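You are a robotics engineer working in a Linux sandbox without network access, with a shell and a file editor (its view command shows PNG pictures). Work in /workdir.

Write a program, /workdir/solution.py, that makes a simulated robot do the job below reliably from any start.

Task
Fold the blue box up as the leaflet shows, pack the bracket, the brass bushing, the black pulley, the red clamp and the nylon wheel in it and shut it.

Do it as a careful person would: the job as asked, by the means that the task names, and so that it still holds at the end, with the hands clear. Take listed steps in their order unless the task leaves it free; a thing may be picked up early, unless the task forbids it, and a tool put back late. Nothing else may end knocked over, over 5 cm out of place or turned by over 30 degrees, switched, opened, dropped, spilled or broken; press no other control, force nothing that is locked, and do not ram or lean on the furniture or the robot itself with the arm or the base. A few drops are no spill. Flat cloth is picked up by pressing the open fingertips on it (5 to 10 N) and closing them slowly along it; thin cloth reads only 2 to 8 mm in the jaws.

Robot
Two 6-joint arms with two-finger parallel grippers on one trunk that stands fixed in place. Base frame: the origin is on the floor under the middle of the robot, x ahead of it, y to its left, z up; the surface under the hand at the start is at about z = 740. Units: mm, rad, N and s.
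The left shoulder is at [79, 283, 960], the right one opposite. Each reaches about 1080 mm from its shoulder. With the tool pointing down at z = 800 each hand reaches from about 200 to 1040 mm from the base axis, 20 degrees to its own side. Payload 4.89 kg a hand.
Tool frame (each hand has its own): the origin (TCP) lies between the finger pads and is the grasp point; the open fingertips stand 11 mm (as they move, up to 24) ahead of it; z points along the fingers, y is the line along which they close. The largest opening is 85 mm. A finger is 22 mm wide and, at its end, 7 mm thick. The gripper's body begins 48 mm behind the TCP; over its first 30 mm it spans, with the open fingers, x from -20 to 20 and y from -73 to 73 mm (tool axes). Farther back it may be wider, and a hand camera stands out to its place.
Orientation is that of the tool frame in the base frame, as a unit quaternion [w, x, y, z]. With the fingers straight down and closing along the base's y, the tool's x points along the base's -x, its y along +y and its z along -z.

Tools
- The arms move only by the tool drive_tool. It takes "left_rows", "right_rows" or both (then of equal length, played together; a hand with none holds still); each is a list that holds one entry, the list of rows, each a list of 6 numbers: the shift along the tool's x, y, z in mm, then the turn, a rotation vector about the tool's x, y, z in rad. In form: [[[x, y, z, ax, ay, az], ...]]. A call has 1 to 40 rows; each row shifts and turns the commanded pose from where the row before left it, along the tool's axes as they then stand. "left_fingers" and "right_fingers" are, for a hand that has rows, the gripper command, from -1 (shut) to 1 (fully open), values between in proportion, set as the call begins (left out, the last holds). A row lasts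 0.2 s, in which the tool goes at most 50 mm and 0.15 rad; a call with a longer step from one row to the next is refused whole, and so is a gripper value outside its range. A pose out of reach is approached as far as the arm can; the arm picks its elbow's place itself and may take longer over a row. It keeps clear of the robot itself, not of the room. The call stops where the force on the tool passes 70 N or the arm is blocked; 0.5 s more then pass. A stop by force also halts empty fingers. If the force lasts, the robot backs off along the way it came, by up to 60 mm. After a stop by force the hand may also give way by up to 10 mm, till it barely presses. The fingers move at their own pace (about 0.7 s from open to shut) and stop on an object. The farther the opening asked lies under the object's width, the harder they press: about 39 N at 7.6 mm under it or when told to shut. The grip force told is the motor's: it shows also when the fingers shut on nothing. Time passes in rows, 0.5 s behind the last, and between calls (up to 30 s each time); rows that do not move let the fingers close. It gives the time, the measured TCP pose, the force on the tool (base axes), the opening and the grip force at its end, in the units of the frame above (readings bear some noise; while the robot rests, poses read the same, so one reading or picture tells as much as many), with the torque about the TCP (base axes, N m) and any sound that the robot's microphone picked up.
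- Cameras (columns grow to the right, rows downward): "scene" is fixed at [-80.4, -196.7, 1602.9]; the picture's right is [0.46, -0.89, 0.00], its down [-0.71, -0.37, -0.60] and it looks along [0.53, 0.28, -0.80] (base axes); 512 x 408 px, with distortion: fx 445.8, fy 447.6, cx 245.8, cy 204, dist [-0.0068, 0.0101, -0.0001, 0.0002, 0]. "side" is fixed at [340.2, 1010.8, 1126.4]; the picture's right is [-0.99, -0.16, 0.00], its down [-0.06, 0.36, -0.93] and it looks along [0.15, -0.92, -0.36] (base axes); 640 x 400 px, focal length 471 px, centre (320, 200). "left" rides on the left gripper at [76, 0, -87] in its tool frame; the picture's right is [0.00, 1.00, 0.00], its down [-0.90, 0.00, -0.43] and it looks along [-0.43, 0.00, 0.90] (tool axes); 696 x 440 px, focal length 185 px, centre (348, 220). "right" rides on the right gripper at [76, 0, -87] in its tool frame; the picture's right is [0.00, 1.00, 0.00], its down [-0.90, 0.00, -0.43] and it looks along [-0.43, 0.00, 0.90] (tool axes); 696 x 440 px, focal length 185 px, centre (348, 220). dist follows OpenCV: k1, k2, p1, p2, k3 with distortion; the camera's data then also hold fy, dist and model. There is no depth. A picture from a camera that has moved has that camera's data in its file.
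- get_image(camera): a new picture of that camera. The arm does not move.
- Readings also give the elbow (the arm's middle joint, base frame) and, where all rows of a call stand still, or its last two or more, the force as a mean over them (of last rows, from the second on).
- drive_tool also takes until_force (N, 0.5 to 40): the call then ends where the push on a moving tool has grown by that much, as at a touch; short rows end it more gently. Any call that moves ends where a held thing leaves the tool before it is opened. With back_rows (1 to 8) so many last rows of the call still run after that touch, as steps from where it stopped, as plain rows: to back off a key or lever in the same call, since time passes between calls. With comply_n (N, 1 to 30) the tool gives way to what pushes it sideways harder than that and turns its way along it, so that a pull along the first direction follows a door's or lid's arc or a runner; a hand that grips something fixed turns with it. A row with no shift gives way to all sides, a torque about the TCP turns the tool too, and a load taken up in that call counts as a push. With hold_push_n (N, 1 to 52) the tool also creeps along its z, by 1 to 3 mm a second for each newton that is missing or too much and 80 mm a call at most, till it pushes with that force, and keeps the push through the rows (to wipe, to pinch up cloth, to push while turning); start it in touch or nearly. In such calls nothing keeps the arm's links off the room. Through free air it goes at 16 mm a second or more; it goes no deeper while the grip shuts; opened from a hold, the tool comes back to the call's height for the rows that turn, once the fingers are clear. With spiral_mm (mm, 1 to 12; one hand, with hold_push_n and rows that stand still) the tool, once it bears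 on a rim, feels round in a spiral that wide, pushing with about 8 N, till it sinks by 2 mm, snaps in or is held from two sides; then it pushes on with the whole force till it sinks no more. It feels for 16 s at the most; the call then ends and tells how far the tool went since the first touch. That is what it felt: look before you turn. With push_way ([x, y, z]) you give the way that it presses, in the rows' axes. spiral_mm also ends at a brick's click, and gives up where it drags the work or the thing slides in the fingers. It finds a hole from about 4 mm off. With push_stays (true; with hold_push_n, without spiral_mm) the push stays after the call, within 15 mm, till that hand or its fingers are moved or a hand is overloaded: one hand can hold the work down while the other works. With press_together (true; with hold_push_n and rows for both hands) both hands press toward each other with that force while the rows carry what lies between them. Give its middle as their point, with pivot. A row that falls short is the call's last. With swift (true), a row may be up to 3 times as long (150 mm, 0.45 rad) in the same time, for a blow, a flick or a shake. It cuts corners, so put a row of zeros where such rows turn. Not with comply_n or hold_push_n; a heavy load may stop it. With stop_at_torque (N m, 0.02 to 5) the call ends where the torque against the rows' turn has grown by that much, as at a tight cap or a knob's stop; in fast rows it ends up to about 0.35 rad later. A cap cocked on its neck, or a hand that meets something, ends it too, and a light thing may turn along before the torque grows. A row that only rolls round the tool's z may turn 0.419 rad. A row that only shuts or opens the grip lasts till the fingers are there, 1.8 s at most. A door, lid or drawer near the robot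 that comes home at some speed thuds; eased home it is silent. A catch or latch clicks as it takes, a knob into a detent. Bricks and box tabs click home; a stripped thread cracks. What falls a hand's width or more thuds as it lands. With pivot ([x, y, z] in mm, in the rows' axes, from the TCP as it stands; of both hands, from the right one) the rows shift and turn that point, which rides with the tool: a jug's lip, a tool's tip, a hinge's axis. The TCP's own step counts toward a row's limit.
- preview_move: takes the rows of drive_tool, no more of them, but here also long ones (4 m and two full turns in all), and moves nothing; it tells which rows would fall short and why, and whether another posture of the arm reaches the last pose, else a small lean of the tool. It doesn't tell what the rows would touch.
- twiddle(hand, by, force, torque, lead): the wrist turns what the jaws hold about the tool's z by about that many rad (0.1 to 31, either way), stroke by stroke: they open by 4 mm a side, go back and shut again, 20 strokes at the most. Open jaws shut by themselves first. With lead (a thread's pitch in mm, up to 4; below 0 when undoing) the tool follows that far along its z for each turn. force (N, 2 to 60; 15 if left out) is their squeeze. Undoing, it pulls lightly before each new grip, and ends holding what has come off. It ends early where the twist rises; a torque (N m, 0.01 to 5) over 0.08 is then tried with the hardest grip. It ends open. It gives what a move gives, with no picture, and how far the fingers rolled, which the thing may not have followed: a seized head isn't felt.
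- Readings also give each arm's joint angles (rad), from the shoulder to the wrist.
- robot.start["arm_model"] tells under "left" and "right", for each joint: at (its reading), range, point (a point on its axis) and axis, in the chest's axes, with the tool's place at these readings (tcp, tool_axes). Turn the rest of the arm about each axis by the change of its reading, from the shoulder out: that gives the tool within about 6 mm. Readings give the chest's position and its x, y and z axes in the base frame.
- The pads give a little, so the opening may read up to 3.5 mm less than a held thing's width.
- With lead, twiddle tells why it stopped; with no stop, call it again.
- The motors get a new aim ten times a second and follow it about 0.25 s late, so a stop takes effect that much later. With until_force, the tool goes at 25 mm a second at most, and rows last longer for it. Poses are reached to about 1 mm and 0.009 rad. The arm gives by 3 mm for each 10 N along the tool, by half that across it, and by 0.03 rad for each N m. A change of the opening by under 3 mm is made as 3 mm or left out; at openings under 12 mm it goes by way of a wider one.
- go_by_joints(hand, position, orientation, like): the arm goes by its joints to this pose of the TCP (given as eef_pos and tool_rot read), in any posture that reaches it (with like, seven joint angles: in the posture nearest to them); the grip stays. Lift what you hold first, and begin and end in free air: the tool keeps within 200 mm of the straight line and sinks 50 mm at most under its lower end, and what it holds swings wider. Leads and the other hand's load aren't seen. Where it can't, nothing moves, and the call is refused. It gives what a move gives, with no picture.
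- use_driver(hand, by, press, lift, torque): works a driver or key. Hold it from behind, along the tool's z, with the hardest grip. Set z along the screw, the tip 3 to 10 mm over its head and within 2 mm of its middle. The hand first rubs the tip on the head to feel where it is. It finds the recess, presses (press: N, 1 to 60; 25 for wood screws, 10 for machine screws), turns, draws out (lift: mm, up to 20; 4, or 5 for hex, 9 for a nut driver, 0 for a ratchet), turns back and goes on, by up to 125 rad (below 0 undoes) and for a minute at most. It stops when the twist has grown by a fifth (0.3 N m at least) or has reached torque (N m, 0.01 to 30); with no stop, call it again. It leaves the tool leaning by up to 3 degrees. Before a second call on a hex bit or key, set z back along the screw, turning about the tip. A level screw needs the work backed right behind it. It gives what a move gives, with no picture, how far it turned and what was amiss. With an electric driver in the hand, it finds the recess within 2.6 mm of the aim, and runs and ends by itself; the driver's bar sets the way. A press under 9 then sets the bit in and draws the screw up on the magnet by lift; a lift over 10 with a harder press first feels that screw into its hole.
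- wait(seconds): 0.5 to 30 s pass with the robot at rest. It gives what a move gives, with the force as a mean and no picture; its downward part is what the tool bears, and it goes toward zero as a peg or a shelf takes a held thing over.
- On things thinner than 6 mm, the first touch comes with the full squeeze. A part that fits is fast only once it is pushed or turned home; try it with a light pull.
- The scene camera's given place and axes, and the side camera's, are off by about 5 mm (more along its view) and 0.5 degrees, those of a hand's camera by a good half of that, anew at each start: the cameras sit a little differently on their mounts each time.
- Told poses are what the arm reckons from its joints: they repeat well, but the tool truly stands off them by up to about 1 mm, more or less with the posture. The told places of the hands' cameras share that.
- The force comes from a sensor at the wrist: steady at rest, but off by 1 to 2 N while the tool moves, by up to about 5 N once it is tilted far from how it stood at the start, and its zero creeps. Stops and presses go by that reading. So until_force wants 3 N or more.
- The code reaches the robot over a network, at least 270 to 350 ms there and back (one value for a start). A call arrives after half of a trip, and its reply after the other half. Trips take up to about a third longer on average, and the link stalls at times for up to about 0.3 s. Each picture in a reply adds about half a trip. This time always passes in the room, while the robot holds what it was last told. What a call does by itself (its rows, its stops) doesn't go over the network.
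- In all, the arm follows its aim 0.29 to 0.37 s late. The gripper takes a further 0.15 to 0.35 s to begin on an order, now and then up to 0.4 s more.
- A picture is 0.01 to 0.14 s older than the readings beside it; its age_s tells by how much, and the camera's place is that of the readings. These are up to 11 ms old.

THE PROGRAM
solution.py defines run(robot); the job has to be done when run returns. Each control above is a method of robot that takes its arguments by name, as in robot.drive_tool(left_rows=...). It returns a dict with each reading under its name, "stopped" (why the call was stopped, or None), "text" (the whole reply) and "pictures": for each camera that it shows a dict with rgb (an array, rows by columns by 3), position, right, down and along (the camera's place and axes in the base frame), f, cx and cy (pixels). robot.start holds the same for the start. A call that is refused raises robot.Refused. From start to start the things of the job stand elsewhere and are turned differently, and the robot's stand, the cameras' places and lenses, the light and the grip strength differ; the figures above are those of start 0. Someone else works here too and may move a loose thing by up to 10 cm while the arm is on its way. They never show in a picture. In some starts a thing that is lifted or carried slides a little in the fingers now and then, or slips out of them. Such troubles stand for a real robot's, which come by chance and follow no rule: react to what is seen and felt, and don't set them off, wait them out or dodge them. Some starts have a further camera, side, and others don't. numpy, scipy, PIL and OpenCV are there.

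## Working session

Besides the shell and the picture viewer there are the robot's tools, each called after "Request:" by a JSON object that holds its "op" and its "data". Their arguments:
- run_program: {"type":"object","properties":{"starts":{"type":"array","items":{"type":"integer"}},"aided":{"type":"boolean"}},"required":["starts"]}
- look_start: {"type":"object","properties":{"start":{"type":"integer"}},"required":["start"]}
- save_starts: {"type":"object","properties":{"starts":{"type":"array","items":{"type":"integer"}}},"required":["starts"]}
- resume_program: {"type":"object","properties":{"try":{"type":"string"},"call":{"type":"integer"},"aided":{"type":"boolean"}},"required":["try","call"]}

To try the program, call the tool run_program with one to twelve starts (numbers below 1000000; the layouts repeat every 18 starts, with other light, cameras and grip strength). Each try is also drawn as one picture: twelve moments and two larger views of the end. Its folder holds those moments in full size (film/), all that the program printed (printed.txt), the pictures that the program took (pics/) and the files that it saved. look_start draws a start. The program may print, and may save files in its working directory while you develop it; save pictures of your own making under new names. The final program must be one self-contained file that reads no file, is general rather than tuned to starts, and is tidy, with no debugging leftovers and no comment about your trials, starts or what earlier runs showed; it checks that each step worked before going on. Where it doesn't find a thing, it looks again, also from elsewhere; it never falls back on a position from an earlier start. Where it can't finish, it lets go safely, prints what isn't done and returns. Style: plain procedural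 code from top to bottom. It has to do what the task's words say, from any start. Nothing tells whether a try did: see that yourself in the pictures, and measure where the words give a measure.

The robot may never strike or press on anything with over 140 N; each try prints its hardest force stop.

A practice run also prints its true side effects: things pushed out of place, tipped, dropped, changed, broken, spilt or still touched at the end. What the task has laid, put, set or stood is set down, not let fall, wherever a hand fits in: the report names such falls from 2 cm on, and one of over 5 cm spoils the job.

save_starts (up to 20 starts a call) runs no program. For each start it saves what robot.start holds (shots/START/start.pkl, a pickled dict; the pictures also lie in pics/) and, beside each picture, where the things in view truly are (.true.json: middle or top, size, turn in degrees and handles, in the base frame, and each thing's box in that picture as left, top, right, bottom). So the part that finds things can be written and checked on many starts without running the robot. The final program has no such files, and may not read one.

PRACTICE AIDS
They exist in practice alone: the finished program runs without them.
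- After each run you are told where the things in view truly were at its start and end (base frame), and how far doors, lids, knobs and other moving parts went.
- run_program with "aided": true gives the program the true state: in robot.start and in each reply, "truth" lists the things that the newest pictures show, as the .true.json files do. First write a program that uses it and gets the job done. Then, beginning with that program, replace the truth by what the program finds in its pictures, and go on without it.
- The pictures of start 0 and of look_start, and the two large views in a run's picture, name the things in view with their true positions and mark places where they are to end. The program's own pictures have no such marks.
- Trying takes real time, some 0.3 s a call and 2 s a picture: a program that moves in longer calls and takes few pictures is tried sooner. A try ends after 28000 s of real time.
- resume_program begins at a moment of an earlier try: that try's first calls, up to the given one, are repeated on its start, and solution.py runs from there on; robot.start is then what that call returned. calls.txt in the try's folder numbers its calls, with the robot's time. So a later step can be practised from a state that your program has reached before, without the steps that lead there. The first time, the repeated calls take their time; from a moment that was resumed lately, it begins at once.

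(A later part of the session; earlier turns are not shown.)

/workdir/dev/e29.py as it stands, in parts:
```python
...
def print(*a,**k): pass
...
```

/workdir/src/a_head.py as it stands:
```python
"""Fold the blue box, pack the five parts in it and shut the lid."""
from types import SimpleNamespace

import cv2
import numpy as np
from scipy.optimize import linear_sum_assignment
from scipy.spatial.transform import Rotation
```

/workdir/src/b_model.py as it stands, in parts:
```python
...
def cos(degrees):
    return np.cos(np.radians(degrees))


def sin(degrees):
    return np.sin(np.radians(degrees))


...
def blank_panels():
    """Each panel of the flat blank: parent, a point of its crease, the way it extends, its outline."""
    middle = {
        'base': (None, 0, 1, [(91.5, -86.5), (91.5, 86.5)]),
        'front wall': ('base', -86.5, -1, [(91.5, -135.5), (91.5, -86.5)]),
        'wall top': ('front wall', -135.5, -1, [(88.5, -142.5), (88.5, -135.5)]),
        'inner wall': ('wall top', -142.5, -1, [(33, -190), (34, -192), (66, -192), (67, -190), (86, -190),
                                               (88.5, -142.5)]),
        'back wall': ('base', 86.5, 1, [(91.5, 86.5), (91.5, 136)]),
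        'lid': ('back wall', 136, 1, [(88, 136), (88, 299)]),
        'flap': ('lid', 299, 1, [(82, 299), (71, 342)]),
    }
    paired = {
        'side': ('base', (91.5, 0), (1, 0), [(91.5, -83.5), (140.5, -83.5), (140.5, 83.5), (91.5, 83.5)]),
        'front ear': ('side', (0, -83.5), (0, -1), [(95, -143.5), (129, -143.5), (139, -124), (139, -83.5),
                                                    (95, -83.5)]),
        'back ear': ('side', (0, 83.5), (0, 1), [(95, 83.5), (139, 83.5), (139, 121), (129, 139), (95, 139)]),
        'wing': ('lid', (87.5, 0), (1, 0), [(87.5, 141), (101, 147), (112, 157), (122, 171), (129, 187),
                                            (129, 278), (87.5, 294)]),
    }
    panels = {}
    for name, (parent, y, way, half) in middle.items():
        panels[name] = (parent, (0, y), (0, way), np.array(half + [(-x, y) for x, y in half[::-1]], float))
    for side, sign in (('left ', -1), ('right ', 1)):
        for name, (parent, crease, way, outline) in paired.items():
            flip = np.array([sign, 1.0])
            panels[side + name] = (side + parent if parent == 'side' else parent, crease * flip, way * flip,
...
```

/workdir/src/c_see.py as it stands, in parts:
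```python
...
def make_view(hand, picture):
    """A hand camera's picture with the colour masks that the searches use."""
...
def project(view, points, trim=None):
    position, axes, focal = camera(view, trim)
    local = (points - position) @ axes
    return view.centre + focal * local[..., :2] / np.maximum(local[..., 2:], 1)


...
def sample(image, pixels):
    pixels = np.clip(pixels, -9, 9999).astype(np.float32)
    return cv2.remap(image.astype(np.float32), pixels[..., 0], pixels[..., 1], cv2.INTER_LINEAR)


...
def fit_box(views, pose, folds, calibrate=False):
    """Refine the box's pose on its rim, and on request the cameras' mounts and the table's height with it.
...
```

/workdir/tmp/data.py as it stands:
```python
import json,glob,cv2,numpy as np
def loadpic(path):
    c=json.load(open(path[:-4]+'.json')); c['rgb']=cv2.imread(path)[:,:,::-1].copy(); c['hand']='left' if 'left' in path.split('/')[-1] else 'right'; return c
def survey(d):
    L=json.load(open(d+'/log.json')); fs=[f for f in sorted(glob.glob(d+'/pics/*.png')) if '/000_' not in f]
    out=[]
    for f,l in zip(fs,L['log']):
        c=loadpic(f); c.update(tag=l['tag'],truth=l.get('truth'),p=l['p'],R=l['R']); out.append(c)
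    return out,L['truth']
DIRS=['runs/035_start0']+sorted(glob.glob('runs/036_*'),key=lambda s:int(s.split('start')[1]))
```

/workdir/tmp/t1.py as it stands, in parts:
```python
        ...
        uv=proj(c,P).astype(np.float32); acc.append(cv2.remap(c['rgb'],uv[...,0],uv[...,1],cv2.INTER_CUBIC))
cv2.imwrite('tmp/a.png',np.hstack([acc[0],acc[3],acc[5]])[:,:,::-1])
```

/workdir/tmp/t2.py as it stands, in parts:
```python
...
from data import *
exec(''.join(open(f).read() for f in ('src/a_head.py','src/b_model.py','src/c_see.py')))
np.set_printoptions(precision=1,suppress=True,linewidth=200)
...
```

View /workdir/tmp/map0.png

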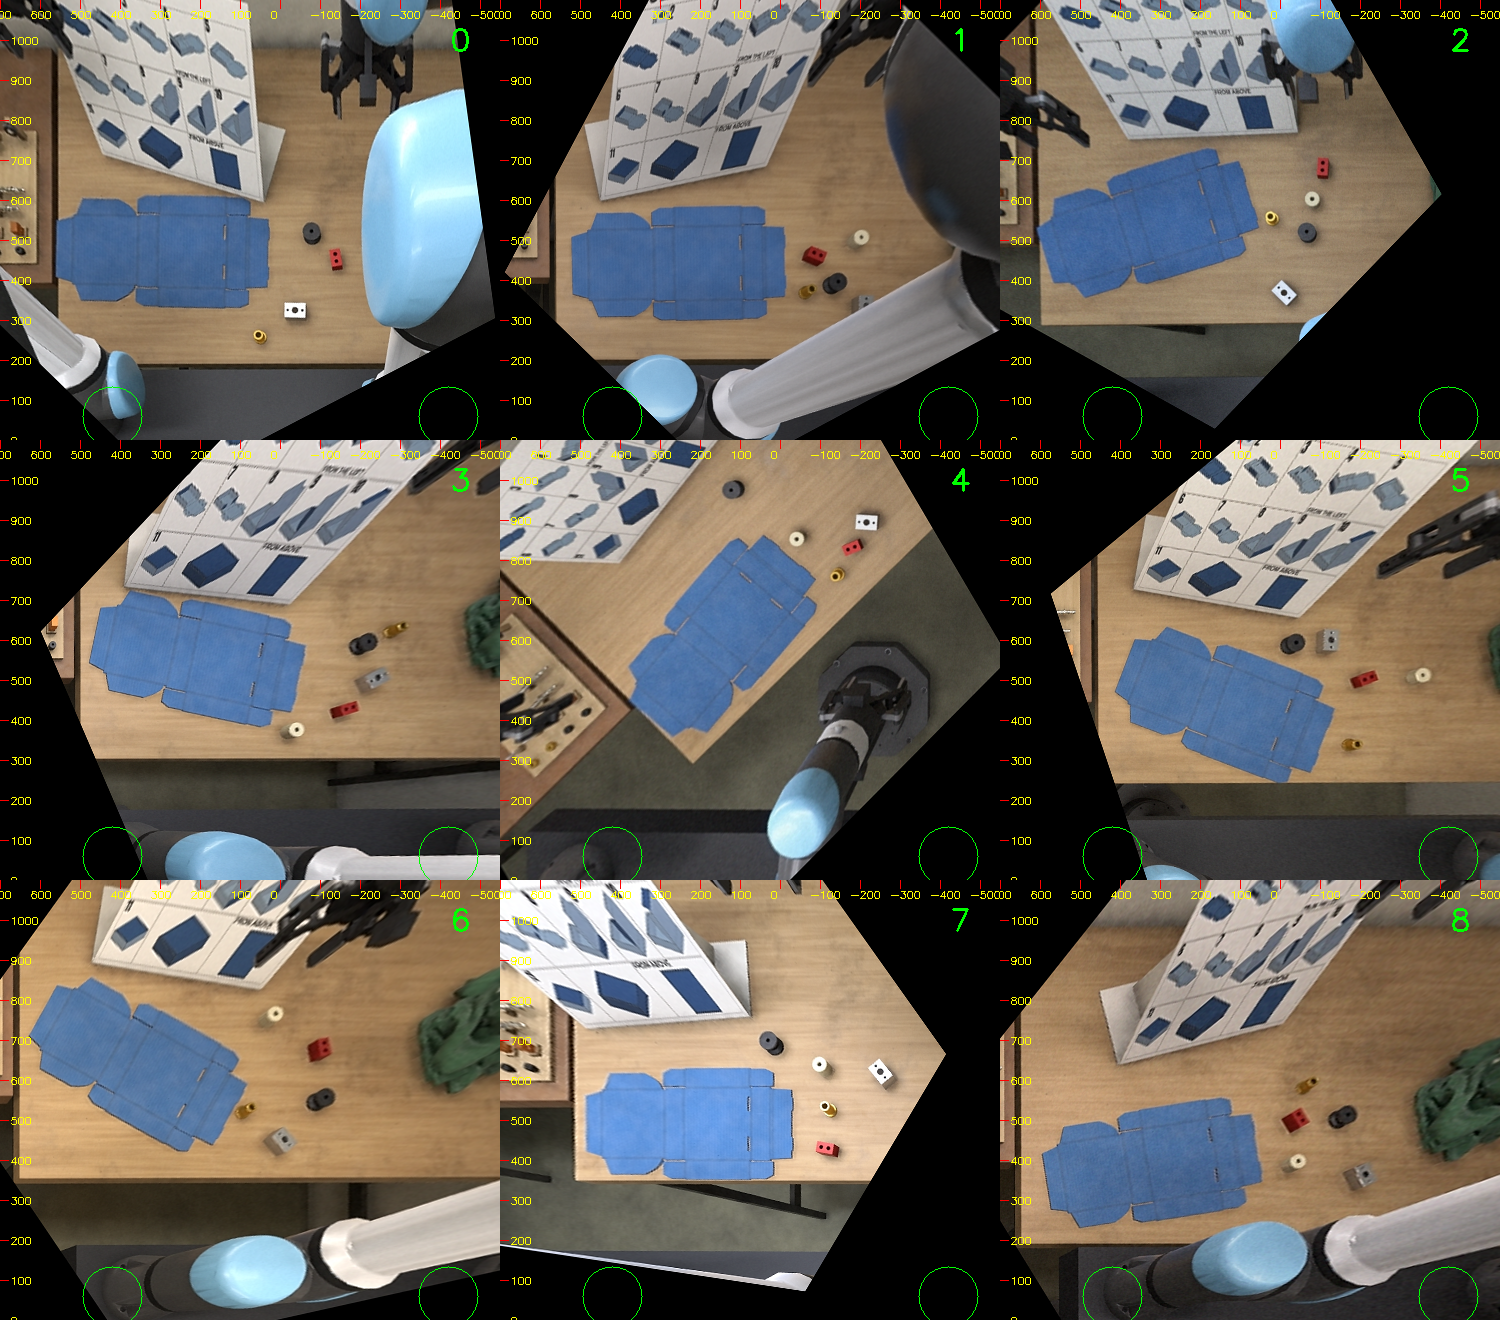

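View /workdir/tmp/map1.png

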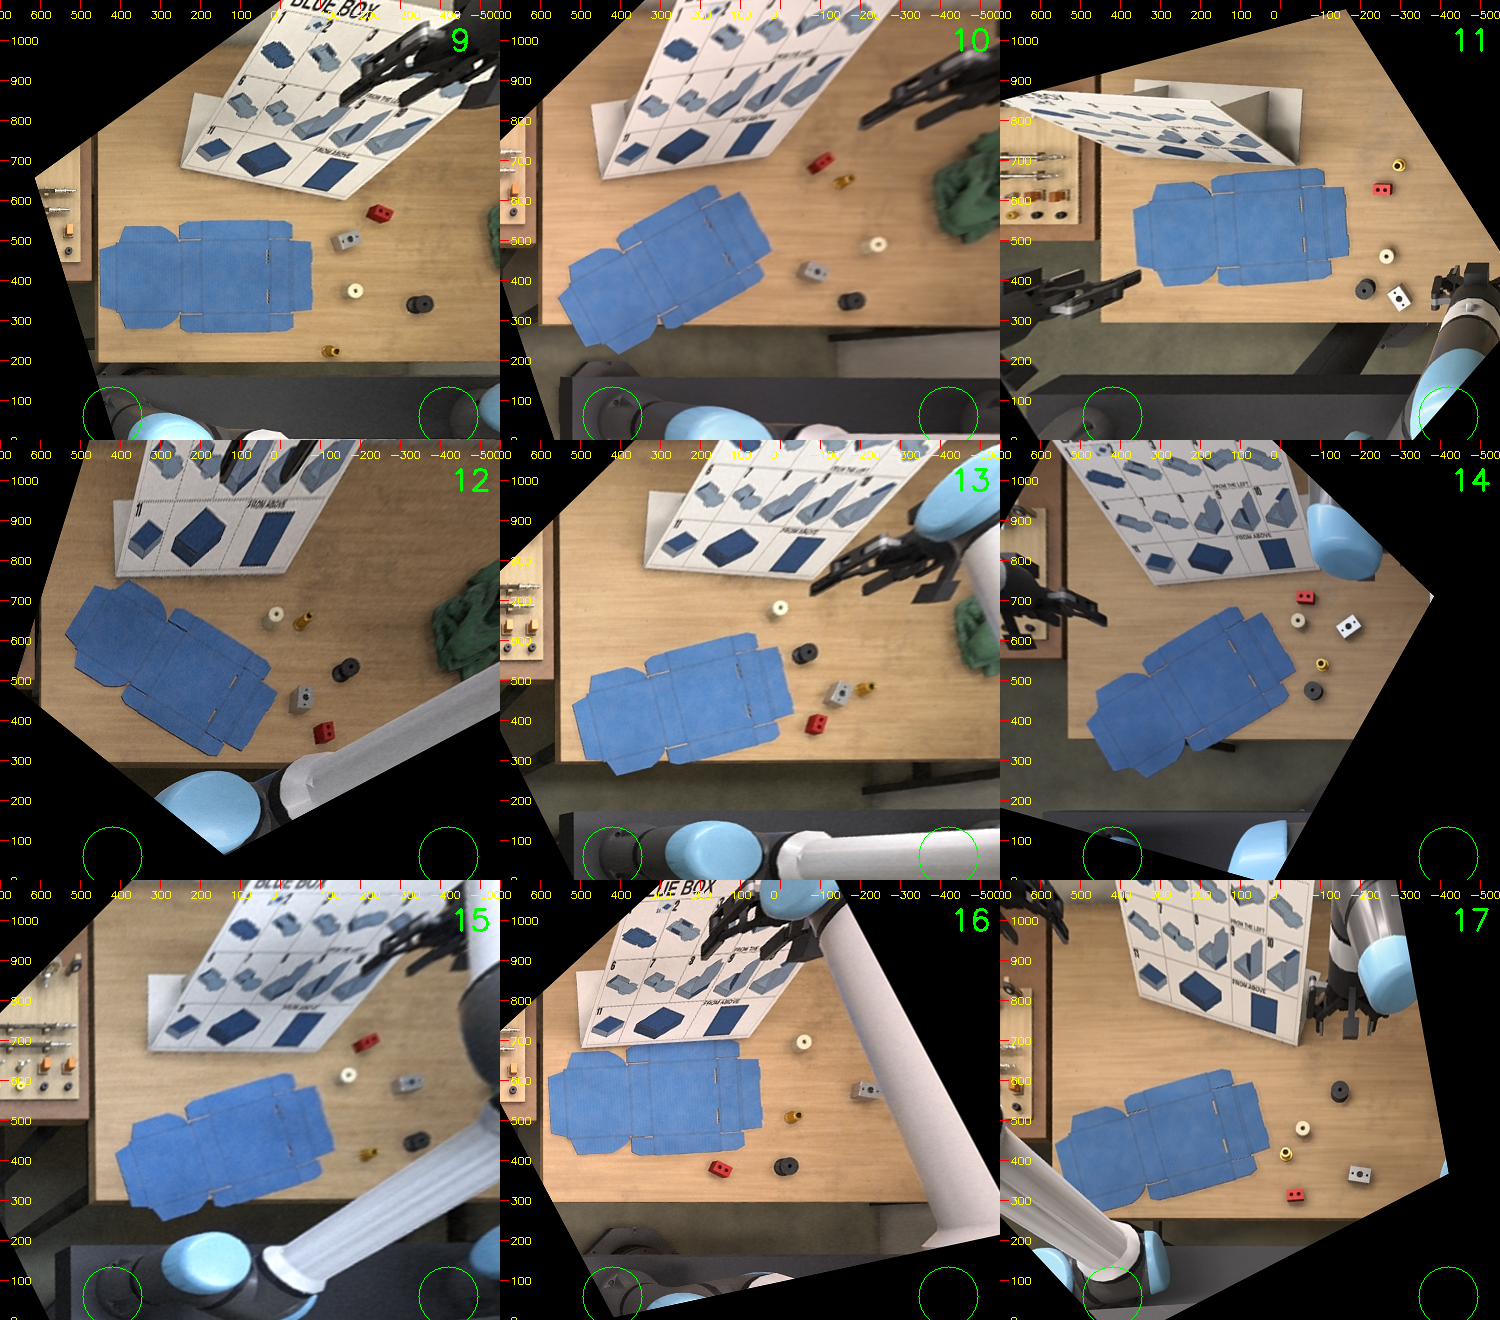

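```bash
cd /workdir; grep -n "drag\|slide" dev/e[2-9].py dev/e1[0-3].py | head; python - <<'E'
import re
s=open('src/b_model.py').read()
s=s.replace("""[(33, -190), (34, -192), (66, -192), (67, -190), (86, -190),
                                               (88.5, -142.5)]""","""[(33, -189.8), (34, -192.7), (66, -192.7), (67, -189.8), (86, -189.8),
                                               (88.5, -142.5)]""")
s=s.replace("[(82, 299), (71, 342)]","[(82.8, 299), (71, 341.5)]")
s=s.replace("(140.5, -83.5), (140.5, 83.5)","(140.8, -83.5), (140.8, 83.5)")
s=s.replace("[(95, -143.5), (129, -143.5), (139, -124), (139, -83.5),","[(95, -143.3), (128.6, -143.3), (139, -123), (139, -83.5),")
s=s.replace("(139, 121), (129, 139), (95, 139)","(139, 121), (128.6, 140.2), (95, 140.2)")
s=s.replace("""[(87.5, 141), (101, 147), (112, 157), (122, 171), (129, 187),
                                            (129, 278), (87.5, 294)]""","""[(87.5, 141.5), (100.6, 147.8), (111.2, 157.7), (121, 171.6),
                                            (128.5, 188), (128.5, 277.5), (87.5, 293.5)]""")
open('src/b_model.py','w').write(s)
E
python tmp/t2.py; cat dev/e3.py | tail -30
```

```text
start0 [ 0.3  0.8  0.5 -0.2] 1769 bias -0.18 [ 0.9 -0.5  0.5 -0.  -0.2  0.   0.3] [ 0.9  2.6 -1.8  0.1 -0.3 -0.  -0.1] mad 0.11 [213, 227, 224, 160, 225, 94, 64, 85, 47, 93, 77, 70, 66, 58, 26, 43]
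start2 [0.4 1.  0.9 0.1] 1491 bias -0.15 [-2.3  1.4  2.3  0.1  0.1 -0.   1.3] [ 1.1  2.2  3.1  0.3 -0.   0.2 -0.1] mad 0.09 [200, 229, 203, 157, 227, 120, 80, 62, 99, 45, 74]
start3 [ 0.1  0.6 -0.6  0. ] 1551 bias -0.29 [-1.8  0.2 -1.7 -0.1  0.  -0.  -1.2] [-1.4 -2.4 -0.8 -0.   0.  -0.2  0.1] mad 0.12 [223, 227, 214, 219, 232, 154, 58, 13, 109, 74, 35]
start4 [-0.1  0.3 -0.1 -0.1] 1516 bias -0.18 [-1.4  0.3  0.6 -0.1  0.2  0.1  0.3] [ 1.6  2.2  2.7 -0.   0.3 -0.1 -0.4] mad 0.09 [236, 222, 219, 224, 217, 170, 52, 61, 50, 70]
start6 [-0.3  1.1 -0.4 -0.2] 1402 bias -0.24 [ 0.7 -0.3  0.4 -0.1  0.3 -0.1  0.3] [-2.5  1.5  2.4 -0.1  0.1  0.2  0.2] mad 0.14 [165, 208, 199, 173, 238, 89, 70, 94, 57, 54, 61]
start7 [-1.2 -0.3  1.7  0. ] 1367 bias -0.01 [ 1.   1.3 -3.6  0.  -0.1 -0.6 -2.1] [-4.3 -1.7 -5.1  0.4  0.4  0.2 -0.5] mad 0.15 [192, 195, 182, 140, 193, 104, 59, 61, 104, 66, 94]
start9 [ 1.8 -0.1 -1.3  0.5] 1569 bias -0.57 [-0.7 -3.1  0.7 -0.   0.2 -0.1  0.3] [-1.9  1.3  3.   0.1  0.3  0.   0.6] mad 0.17 [237, 223, 218, 182, 227, 152, 78, 71, 60, 36, 107]
start11 [ 0.1 -0.2  0.1  0.4] 1620 bias -0.17 [ 3.4  3.8 -2.1  0.1 -0.2 -0.1 -1. ] [-0.4  0.4 -7.4  0.2 -0.1  0.   0.1] mad 0.17 [232, 231, 189, 232, 233, 173, 83, 29, 40, 66, 113]
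start12 [-1.5 -0.1  1.1  0.4] 1651 bias -0.10 [ 1.   0.8 -3.4 -0.3 -0.1  0.  -1.7] [ 1.7  1.  -4.6 -0.2 -0.2 -0.5 -0.1] mad 0.13 [218, 224, 233, 198, 234, 132, 172, 40, 81, 60, 66]
start14 [-0.9  1.7  0.6 -0.4] 1414 bias -0.12 [-2.2 -0.5  2.3 -0.1 -0.  -0.2  1.3] [ 0.8  2.2 -2.4 -0.1 -0.2 -0.3 -0. ] mad 0.11 [204, 225, 224, 143, 175, 119, 68, 69, 88, 46, 56]
start16 [-0.1 -1.1  0.1  0.2] 1167 bias -0.26 [ 0.8  1.9  2.3 -0.1 -0.3 -0.   1.3] [-1.4 -0.9  0.4 -0.   0.   0.1 -0.1] mad 0.18 [154, 179, 154, 109, 180, 91, 29, 40, 47, 123, 65]
inner wall [  34.  -192.7] [  66.  -192.7] 1013 [-0.05, -0.05]
inner wall [  67.  -189.8] [  86.  -189.8] 392 [-0.06, -0.12]
inner wall [  86.  -189.8] [  88.5 -142.5] 1351 [0.14, 0.32]
inner wall [ -33.  -189.8] [  33.  -189.8] 1005 [-0.13]
right front ear [  95.  -143.3] [ 128.6 -143.3] 923 [-0.05, -0.05]
right front ear [ 128.6 -143.3] [ 139. -123.] 498 [0.02, -0.0]
right front ear [ 139. -123.] [139.  -83.5] 975 [-0.06, -0.05]
right side [140.8 -83.5] [140.8  83.5] 3962 [0.04, 0.03]
right back ear [139.   83.5] [139. 121.] 815 [0.04, 0.05]
right back ear [139. 121.] [128.6 140.2] 405 [-0.05, 0.06]
right back ear [128.6 140.2] [ 95.  140.2] 433 [0.17, 0.24]
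right wing [100.6 147.8] [111.2 157.7] 160 [0.47, 0.14]
right wing [111.2 157.7] [121.  171.6] 266 [-0.11, -0.33]
right wing [121.  171.6] [128.5 188. ] 256 [-0.41, -0.24]
right wing [128.5 188. ] [128.5 277.5] 1508 [-0.11, -0.11]
right wing [128.5 277.5] [ 87.5 293.5] 715 [-0.25, 0.04]
flap [ 82.8 299. ] [ 71.  341.5] 675 [0.15, -0.1]
flap [ 71.  341.5] [-71.  341.5] 1105 [-0.33]
    go('right',[([30,-40,10],RH)],step=5)
    press('right',20)
    go('left',[([-170,0,200],RL),([-152,20,10],RL)],fingers=-1)
    go('left',[([-152,20,2],RL)],step=5,still=2)
    z0=0.3
    go('left',[([-150,20,z0],RL)],step=1,still=2)
    for x in np.arange(-149,-143,1):
        go('left',[([x,20,z0],RL)],still=2,tag=f'x{x}')
        if fb('left')[0]<-4: break
    pic('left')
    print('right',fb('right'),tipb('right'))
    r=-x-91.5-6.6
    for a in (2,4,6,8,10,15,20,25,30,40):
        A=np.radians(a)
        go('left',[([-91.5-6.6-r*np.cos(A),20,z0+r*np.sin(A)*(1 if a<12 else 0.9)],RL)],step=1,still=2,tag=f'a{a}')
        if a in (6,15,30): pic('right')
    if S.ang['left side']<5: return
    for x in (-120,-110,-100):
        go('left',[([x,20,25],RL)],step=3,still=2)
        pic('right')
    go('left',[([-160,20,25],RL)],step=10)
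    pic('right')
    robot.wait(seconds=10)
    pic('right')
    for x in (-90,-80,-70):
        go('left',[([x,20,25],RL)],step=5,still=2)
        pic('right')
        go('left',[([-160,20,25],RL)],step=10)
        pic('right')
    print(time.time()-S.t0)
```

```bash
cd /workdir; cat > tmp/t3.py <<'E'
import sys; sys.path.insert(0,'tmp')
from data import *
exec(''.join(open(f).read() for f in ('src/a_head.py','src/b_model.py','src/c_see.py')))
ims=[]
for d in DIRS[:6]:
    job=SimpleNamespace(trim={h:np.zeros(7) for h in('left','right')},loose=set())
    V,T=survey(d); b=T['blue box']
    views=[make_view(c['hand'],c) for c in V][:6]
    p,n=fit_box(views,np.array([*b['centre'][:2],740,b['yaw']]),{},True)
    X,Y=np.meshgrid(np.arange(1100,150,-2.),np.arange(750,-500,-2.),indexing='ij')
    P=np.stack([X,Y,0*X+p[2]+18],-1)
    st=[]
    for v in views:
        px=project(v,P); im=sample(v.rgb,px); ok=sample(np.ones(v.blue.shape),px)>0.99
        im[~ok]=np.nan; st.append(im)
    m=np.nan_to_num(np.nanmedian(st,0)).astype(np.uint8)[:,:,::-1].copy()
    cv2.putText(m,d[9:],(10,30),0,0.8,(0,255,0),2)
    ims.append(m)
cv2.imwrite('tmp/a.png',np.vstack([np.hstack(ims[:3]),np.hstack(ims[3:])]))
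E
python tmp/t3.py 2>/dev/null
```

```text
(no output)
```

View /workdir/tmp/a.png

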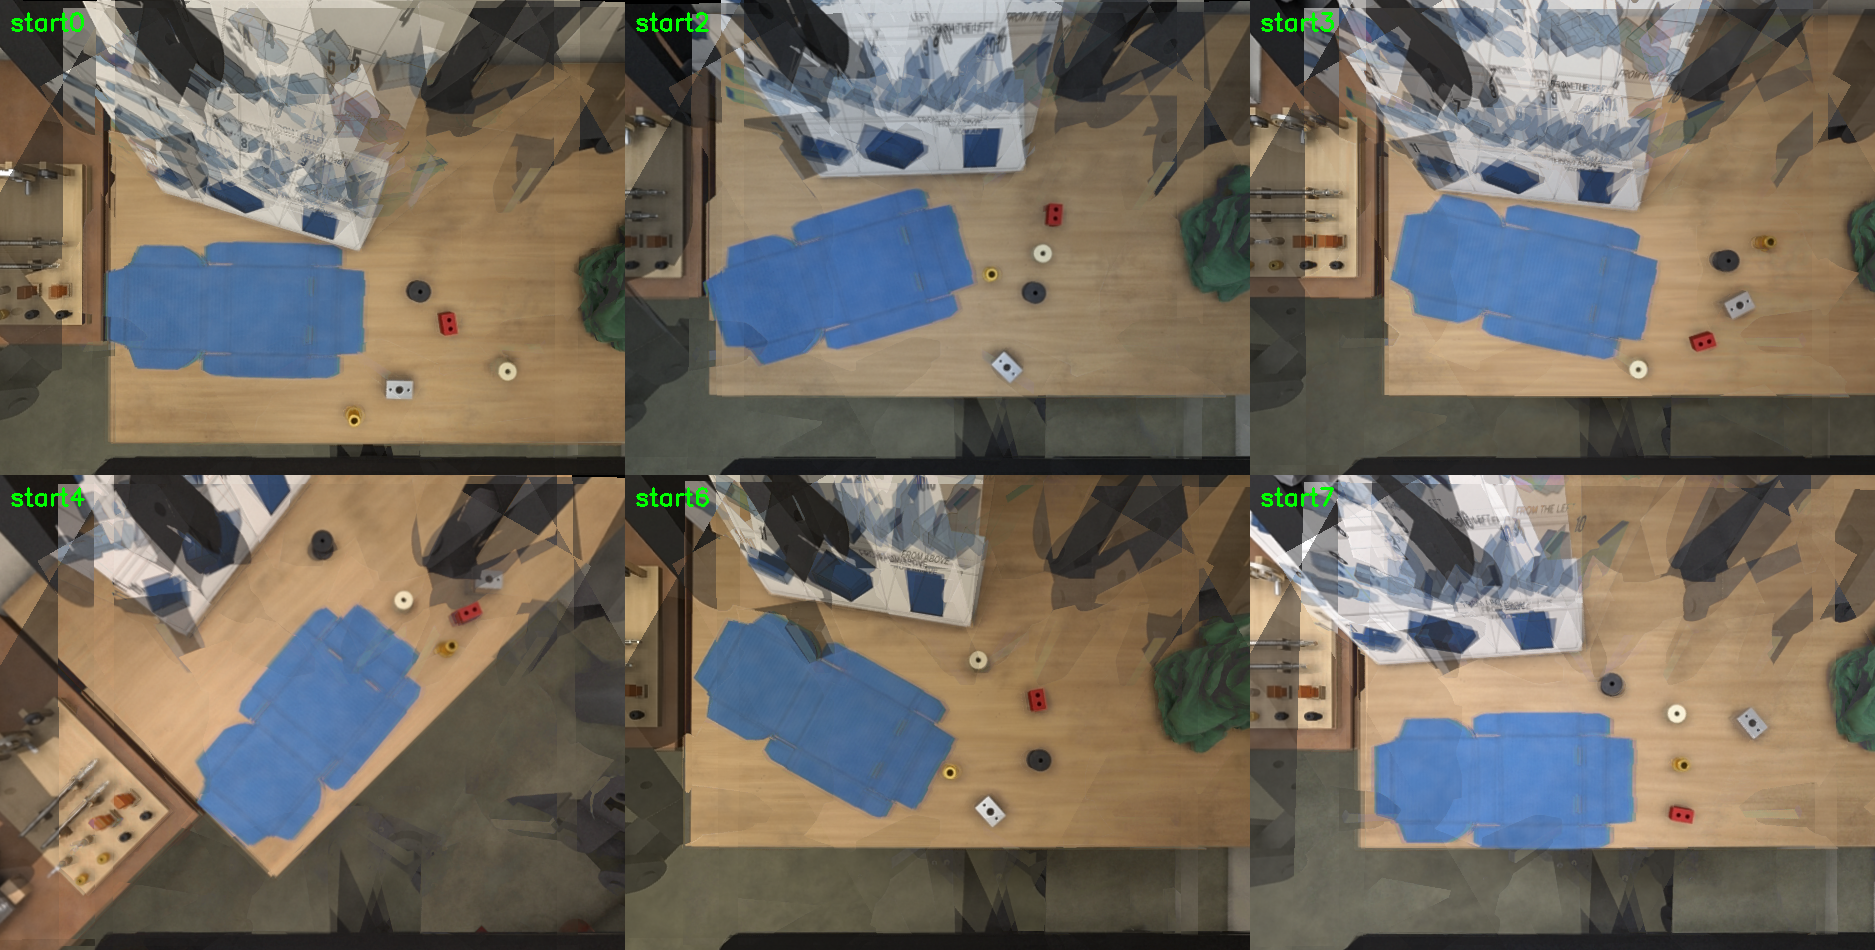

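```bash
cd /workdir; python - <<'E'
import cv2,numpy as np,glob
fs=['runs/036_start2/pics/010_left.png','runs/036_start2/pics/029_right.png']+sorted(glob.glob('runs/034_start1/pics/*left.png'))[1:2]+sorted(glob.glob('runs/036_start14/pics/*right.png'))[-1:]
ims=[cv2.imread(f) for f in fs]
for im in ims:
    for x in range(0,696,50): cv2.line(im,(x,0),(x,8),(0,0,255))
    for y in range(0,440,50): cv2.line(im,(0,y),(8,y),(0,0,255))
cv2.imwrite('tmp/a.png',np.vstack([np.hstack(ims[:2]),np.hstack(ims[2:])]))
E
grep -ln "25%\|push_way" dev/*.py; sed -n 1,40p dev/e13.py
```

```text
dev/e8.py
dev/lib0.py
def run(robot):
    init(robot); pic('right'); setbox(); print(S.box)
    S.only=('left',)
    P=plane('left',(-91.5,0),(-1,0))
    S.cmd['left']=W('left',*P(20.5,37))
    S.cmd['left']=(S.cmd['left'][0]+S.B@np.array([-4.,-1,0]),S.cmd['left'][1])
    def back():
        go('left',[P(-10,36),P(20,36)],step=10); pic('right')
    overfold('left',P,80,136,38); pic('right'); back()
    overfold('left',P,80,136,38); robot.wait(seconds=20); pic('right'); back()
    for k in range(3):
        overfold('left',P,80,136,38); go('left',[P(-10,36),P(20,36)],step=20)
    pic('right')
    overfold('left',P,80,100,38); pic('right'); back()
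    overfold('left',P,80,150,38); pic('right'); back()
    overfold('left',P,80,165,38); pic('right'); back()
    overfold('left',P,80,178,38); pic('right'); back()
```

View /workdir/tmp/a.png

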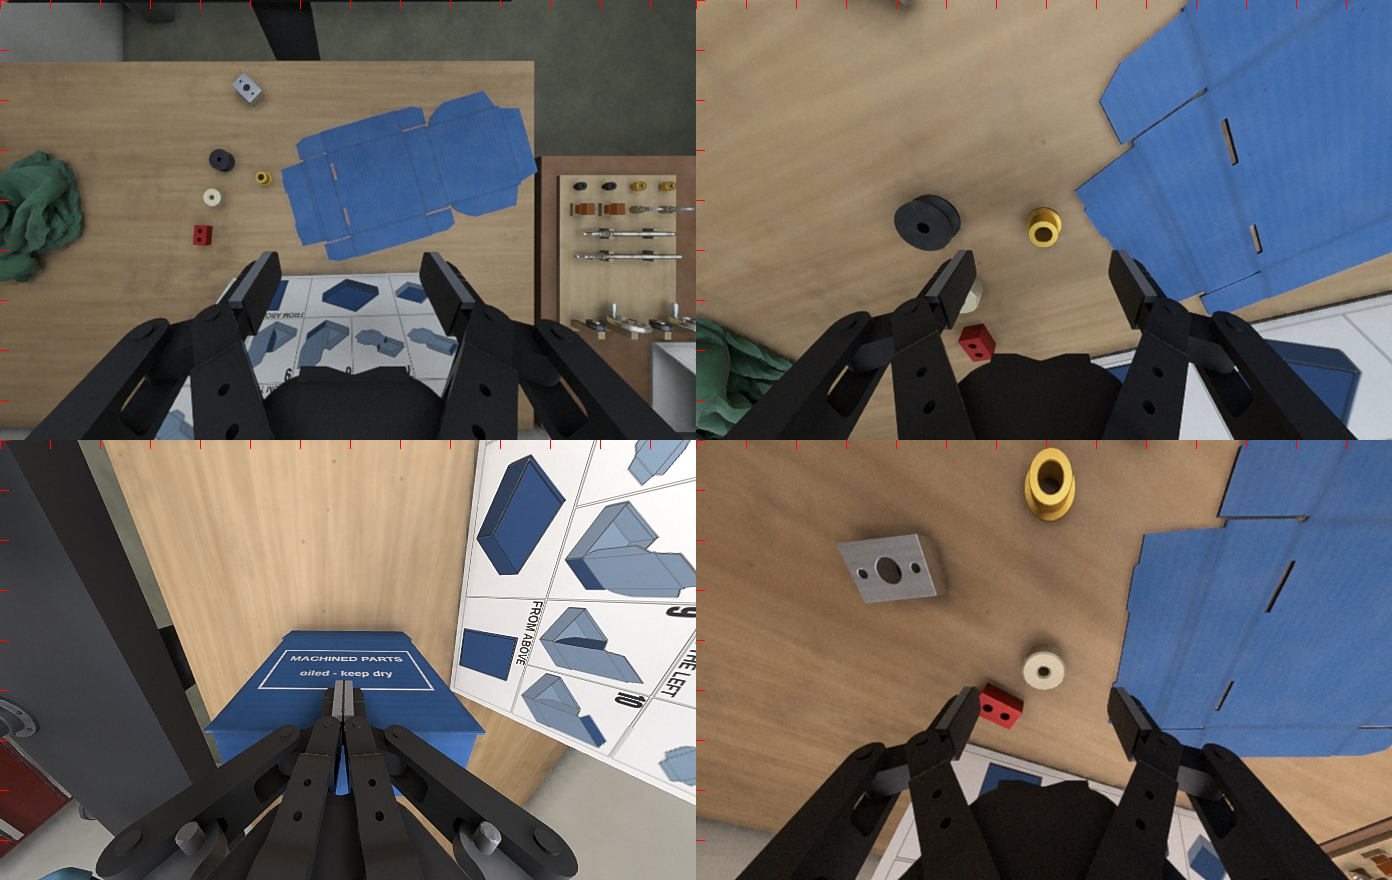

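```bash
cd /workdir; cat > tmp/t4.py <<'E'
import sys,pickle; sys.path.insert(0,'tmp')
from data import *
exec(''.join(open(f).read() for f in ('src/a_head.py','src/b_model.py','src/c_see.py')))
np.set_printoptions(precision=2,suppress=True,linewidth=200)
NAMES={'bracket':15,'brass bushing':9,'black pulley':17,'red clamp':11,'nylon wheel':14}
acc={n:[] for n in list(NAMES)+['wood','blue']}; cal={}
for d in DIRS:
    job=SimpleNamespace(trim={h:np.zeros(7) for h in('left','right')},loose=set())
    V,T=survey(d); b=T['blue box']
    views=[make_view(c['hand'],c) for c in V]
    p,n=fit_box(views,np.array([*b['centre'][:2],740,b['yaw']]),{},True); cal[d]=(p,dict(job.trim))
    for c,v in zip(V,views):
        lg=np.log(cv2.GaussianBlur(v.rgb,(0,0),0.8)+8); f=np.stack([lg[...,0]-lg[...,1],lg[...,2]-lg[...,1],lg[...,1]],-1)
        w=np.median(f[v.wood],0); f-=w
        acc['wood'].append(np.r_[np.percentile(f[v.wood],[5,50,95],axis=0).T.ravel()]); acc['blue'].append(np.percentile(f[v.blue],[15,50,85],axis=0).T.ravel())
        for n,r in NAMES.items():
            tr=(c['truth'] or {}).get(n) or (T[n]['centre'],0)
            a=np.radians(np.arange(0,360,15)); P=np.array([*tr[0][:2],758.])+np.c_[np.cos(a),np.sin(a),0*a]*r
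            px=project(v,P)
            if px[:,0].min()<5 or px[:,0].max()>690 or px[:,1].min()<5 or px[:,1].max()>250: continue
            s=sample(f,px[None])[0]; acc[n].append(np.percentile(s,[25,50,75],axis=0).T.ravel())
    print(d[9:],w,np.exp(w[2]))
pickle.dump(cal,open('tmp/cal.pkl','wb'))
for n,a in acc.items():
    a=np.array(a); print(n,len(a)); print(np.percentile(a,[3,50,97],axis=0))
E
python tmp/t4.py
```

```text
start0 [ 0.18 -0.31  4.83] 125.68794
start2 [ 0.14 -0.21  4.78] 119.266754
start3 [ 0.2  -0.29  4.93] 137.83112
start4 [ 0.23 -0.3   5.01] 149.57318
start6 [ 0.23 -0.31  4.75] 115.10276
start7 [ 0.17 -0.23  5.1 ] 163.3191
start9 [ 0.18 -0.33  5.01] 149.88547
start11 [ 0.2  -0.32  4.99] 146.94704
start12 [ 0.23 -0.31  4.82] 123.56428
start14 [ 0.23 -0.28  4.77] 117.6437
start16 [ 0.16 -0.27  5.11] 165.0186
bracket 66
[[-0.22 -0.21 -0.21  0.21  0.22  0.23  0.    0.05  0.07]
 [-0.19 -0.19 -0.18  0.28  0.29  0.29  0.32  0.36  0.39]
 [-0.16 -0.16 -0.15  0.33  0.33  0.33  0.75  0.77  0.78]]
brass bushing 75
[[-0.15 -0.14 -0.12 -0.6  -0.51 -0.46 -0.32 -0.21 -0.15]
 [ 0.    0.01  0.02 -0.41 -0.36 -0.33  0.08  0.17  0.26]
 [ 0.04  0.06  0.09 -0.06 -0.05  0.    0.54  0.59  0.63]]
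black pulley 60
[[-0.19 -0.19 -0.18 -0.02 -0.01 -0.   -0.92 -0.91 -0.88]
 [-0.17 -0.15 -0.13  0.26  0.28  0.3  -0.65 -0.62 -0.54]
 [-0.01  0.    0.01  0.31  0.32  0.33  0.03  0.05  0.09]]
red clamp 63
[[ 0.66  0.71  0.79  0.1   0.17  0.19 -1.65 -1.09 -1.03]
 [ 0.79  0.85  0.94  0.2   0.23  0.25 -1.15 -0.77 -0.68]
 [ 0.92  0.97  1.08  0.24  0.26  0.27 -0.73 -0.41 -0.33]]
nylon wheel 64
[[-0.16 -0.16 -0.16  0.09  0.1   0.1   0.34  0.39  0.41]
 [-0.14 -0.13 -0.13  0.12  0.12  0.13  0.43  0.46  0.48]
 [-0.12 -0.12 -0.11  0.15  0.15  0.15  0.63  0.65  0.66]]
wood 125
[[-0.16  0.    0.02 -0.07  0.    0.04 -0.93 -0.    0.12]
 [-0.04  0.    0.03 -0.04  0.    0.07 -0.38  0.    0.24]
 [-0.02  0.    0.1  -0.03  0.    0.16 -0.19  0.    0.39]]
blue 125
[[-0.57 -0.54 -0.51  0.54  0.57  0.58 -0.41 -0.22 -0.18]
 [-0.56 -0.53 -0.49  0.59  0.61  0.62 -0.15 -0.08 -0.04]
 [-0.53 -0.5  -0.46  0.62  0.64  0.65  0.04  0.09  0.13]]
```

```bash
cd /workdir; grep -n "hold_push_n" dev/e*.py | head -20; cat dev/e8.py; cat runs/009_start1/printed.txt | cut -c1-200 | head -40
```

```text
dev/e8.py:7:    go('right',[([-5,-40,8],RH)],step=3,hold_push_n=8,push_way=[float(v) for v in RH.T@np.array([0,0,-1.])],push_stays=True)
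def run(robot):
    init(robot); setbox(); print(S.box)
    RH=rx(30)@rz(90)@DOWN
    go('right',[([30,-40,150],RH),([30,-40,20],RH)],fingers=-1)
    go('right',[([30,-40,10],RH)],step=5)
    press('right',8)
    go('right',[([-5,-40,8],RH)],step=3,hold_push_n=8,push_way=[float(v) for v in RH.T@np.array([0,0,-1.])],push_stays=True)
    press('right',25)
    pic('right'); setbox()
    S.pt['left']=np.array([0,42.6,11.])
    RL=ry(-20)@rz(90)@DOWN
    go('left',[([-150,20,100],RL),([-145,20,0],RL)],fingers=1)
    go('left',[([-141,20,-14],RL)],step=8,still=4)
    F0=np.array(S.r['left_mean force'])
    def P(t):
        go('left',[(t,RL)],step=3,still=3); 
        print('       dF',np.round(np.array(S.r['left_mean force'])-F0,2).tolist())
        pic('right')
    def arc(a,inter=2,ov=14):
        A=np.radians(a); return [-91.5-(49-inter)*np.cos(A)+ov*np.sin(np.radians(20)),20,1.4+49*np.sin(A)-ov*np.cos(np.radians(20))]
    for a in (0,3,6,9,12,16,20,25,30,40):
        P(arc(a))
    go('left',[([-150,20,5],RL)],step=8,still=2); pic('right')
    for t in ([-125,20,12],[-110,20,24],[-100,20,30],[-92,20,34]): P(t)
    go('left',[([-145,20,20],RL)],step=10); pic('right'); pic('right')
    robot.wait(seconds=20); pic('right')
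    for x in (-82,-72,-62):
        P([x,20,34])
        go('left',[([-135,20,30],RL)],step=10)
        pic('right')
    robot.wait(seconds=20); pic('right')
{'name': 'blue box', 'centre': [433.0, 171.0, 741.0], 'size': [183.0, 173.0, 3.0], 'yaw': 1.0, 'tilt': 0, 'foot_top_z': [740.0, 743.0]}
   3.9            right tip [ 20.  -39.8  20.2] err [-0.1  0.2  0.2] rot [0.1 0.  0.1] F [-1.4 -1.2 -0.7] w 0.0  
   5.2            right tip [ 20.5 -40.   10.3] err [0.5 0.  0.3] rot [-0.   0.   0.2] F [-1.3 -0.9 -0.9] w 0.0  
===== sideopen
   8.4            left  tip [-150.3   29.8   60.1] err [-0.3 -0.2  0.1] rot [ 0.1  0.  -0. ] F [ 0.   0.4 -0.5] w 85.2  
   9.7            left  tip [-145.2   30.3    6. ] err [-0.2  0.3  0. ] rot [-0.   0.1 -0. ] F [ 0.7  0.3 -0.5] w 85.2  
  11.9 press      right tip [ 20.6 -39.7   7.8] F [-6.  -4.1 24.7] None {}
  14.8            left  tip [-143.5   29.7   -0.2] err [-0.5 -0.3  0.1] rot [ 0.1  0.  -0. ] F [ 0.3  0.2 -0.1] w 85.2  
  16.9            left  tip [-139.7   30.4   -0.2] err [-2.4  0.4  0.1] rot [-0.   0.2  0.1] F [-6.   0.6  0.1] w 85.2  
  20.3            left  tip [-129.2   30.2   28.2] err [-0.6  0.3 -0.3] rot [ 0.1  0.  -0. ] F [-0.1  0.1 -0.6] w 85.2  
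PIC  ('left',) {} [434.0, 171.0, 741.0] 1.0 0
===== side
  22.5            left  tip [-151.    29.7   60. ] err [-1.  -0.4  0. ] rot [ 0.  -0.1 -0.1] F [ 0.3  0.2 -0.5] w 0.0  
  23.9            left  tip [-145.    30.     5.6] err [-0.  -0.1 -0.4] rot [-0.1 -0.1 -0. ] F [ 0.   0.2 -0.6] w 0.0  
  26.0 press      right tip [ 21.7 -39.5   7.8] F [-2.5 -3.7 23.9] None {}
  29.0            left  tip [-143.2   30.    -0.2] err [-0.2 -0.   0.1] rot [ 0.  -0.1 -0. ] F [ 0.6 -0.   1.8] w 0.0  
  31.1            left  tip [-138.9   30.1   -0.2] err [-1.6  0.   0.1] rot [-0.1  0.1 -0. ] F [-5.9  0.5  4.9] w 0.0  
  34.5            left  tip [-128.6   29.8   28. ] err [-0.  -0.3 -0.5] rot [-0.1 -0.1 -0.1] F [-0.3  0.5 -0.9] w 0.0  
PIC  ('left',) {} [434.0, 171.0, 741.0] 1.0 0
```

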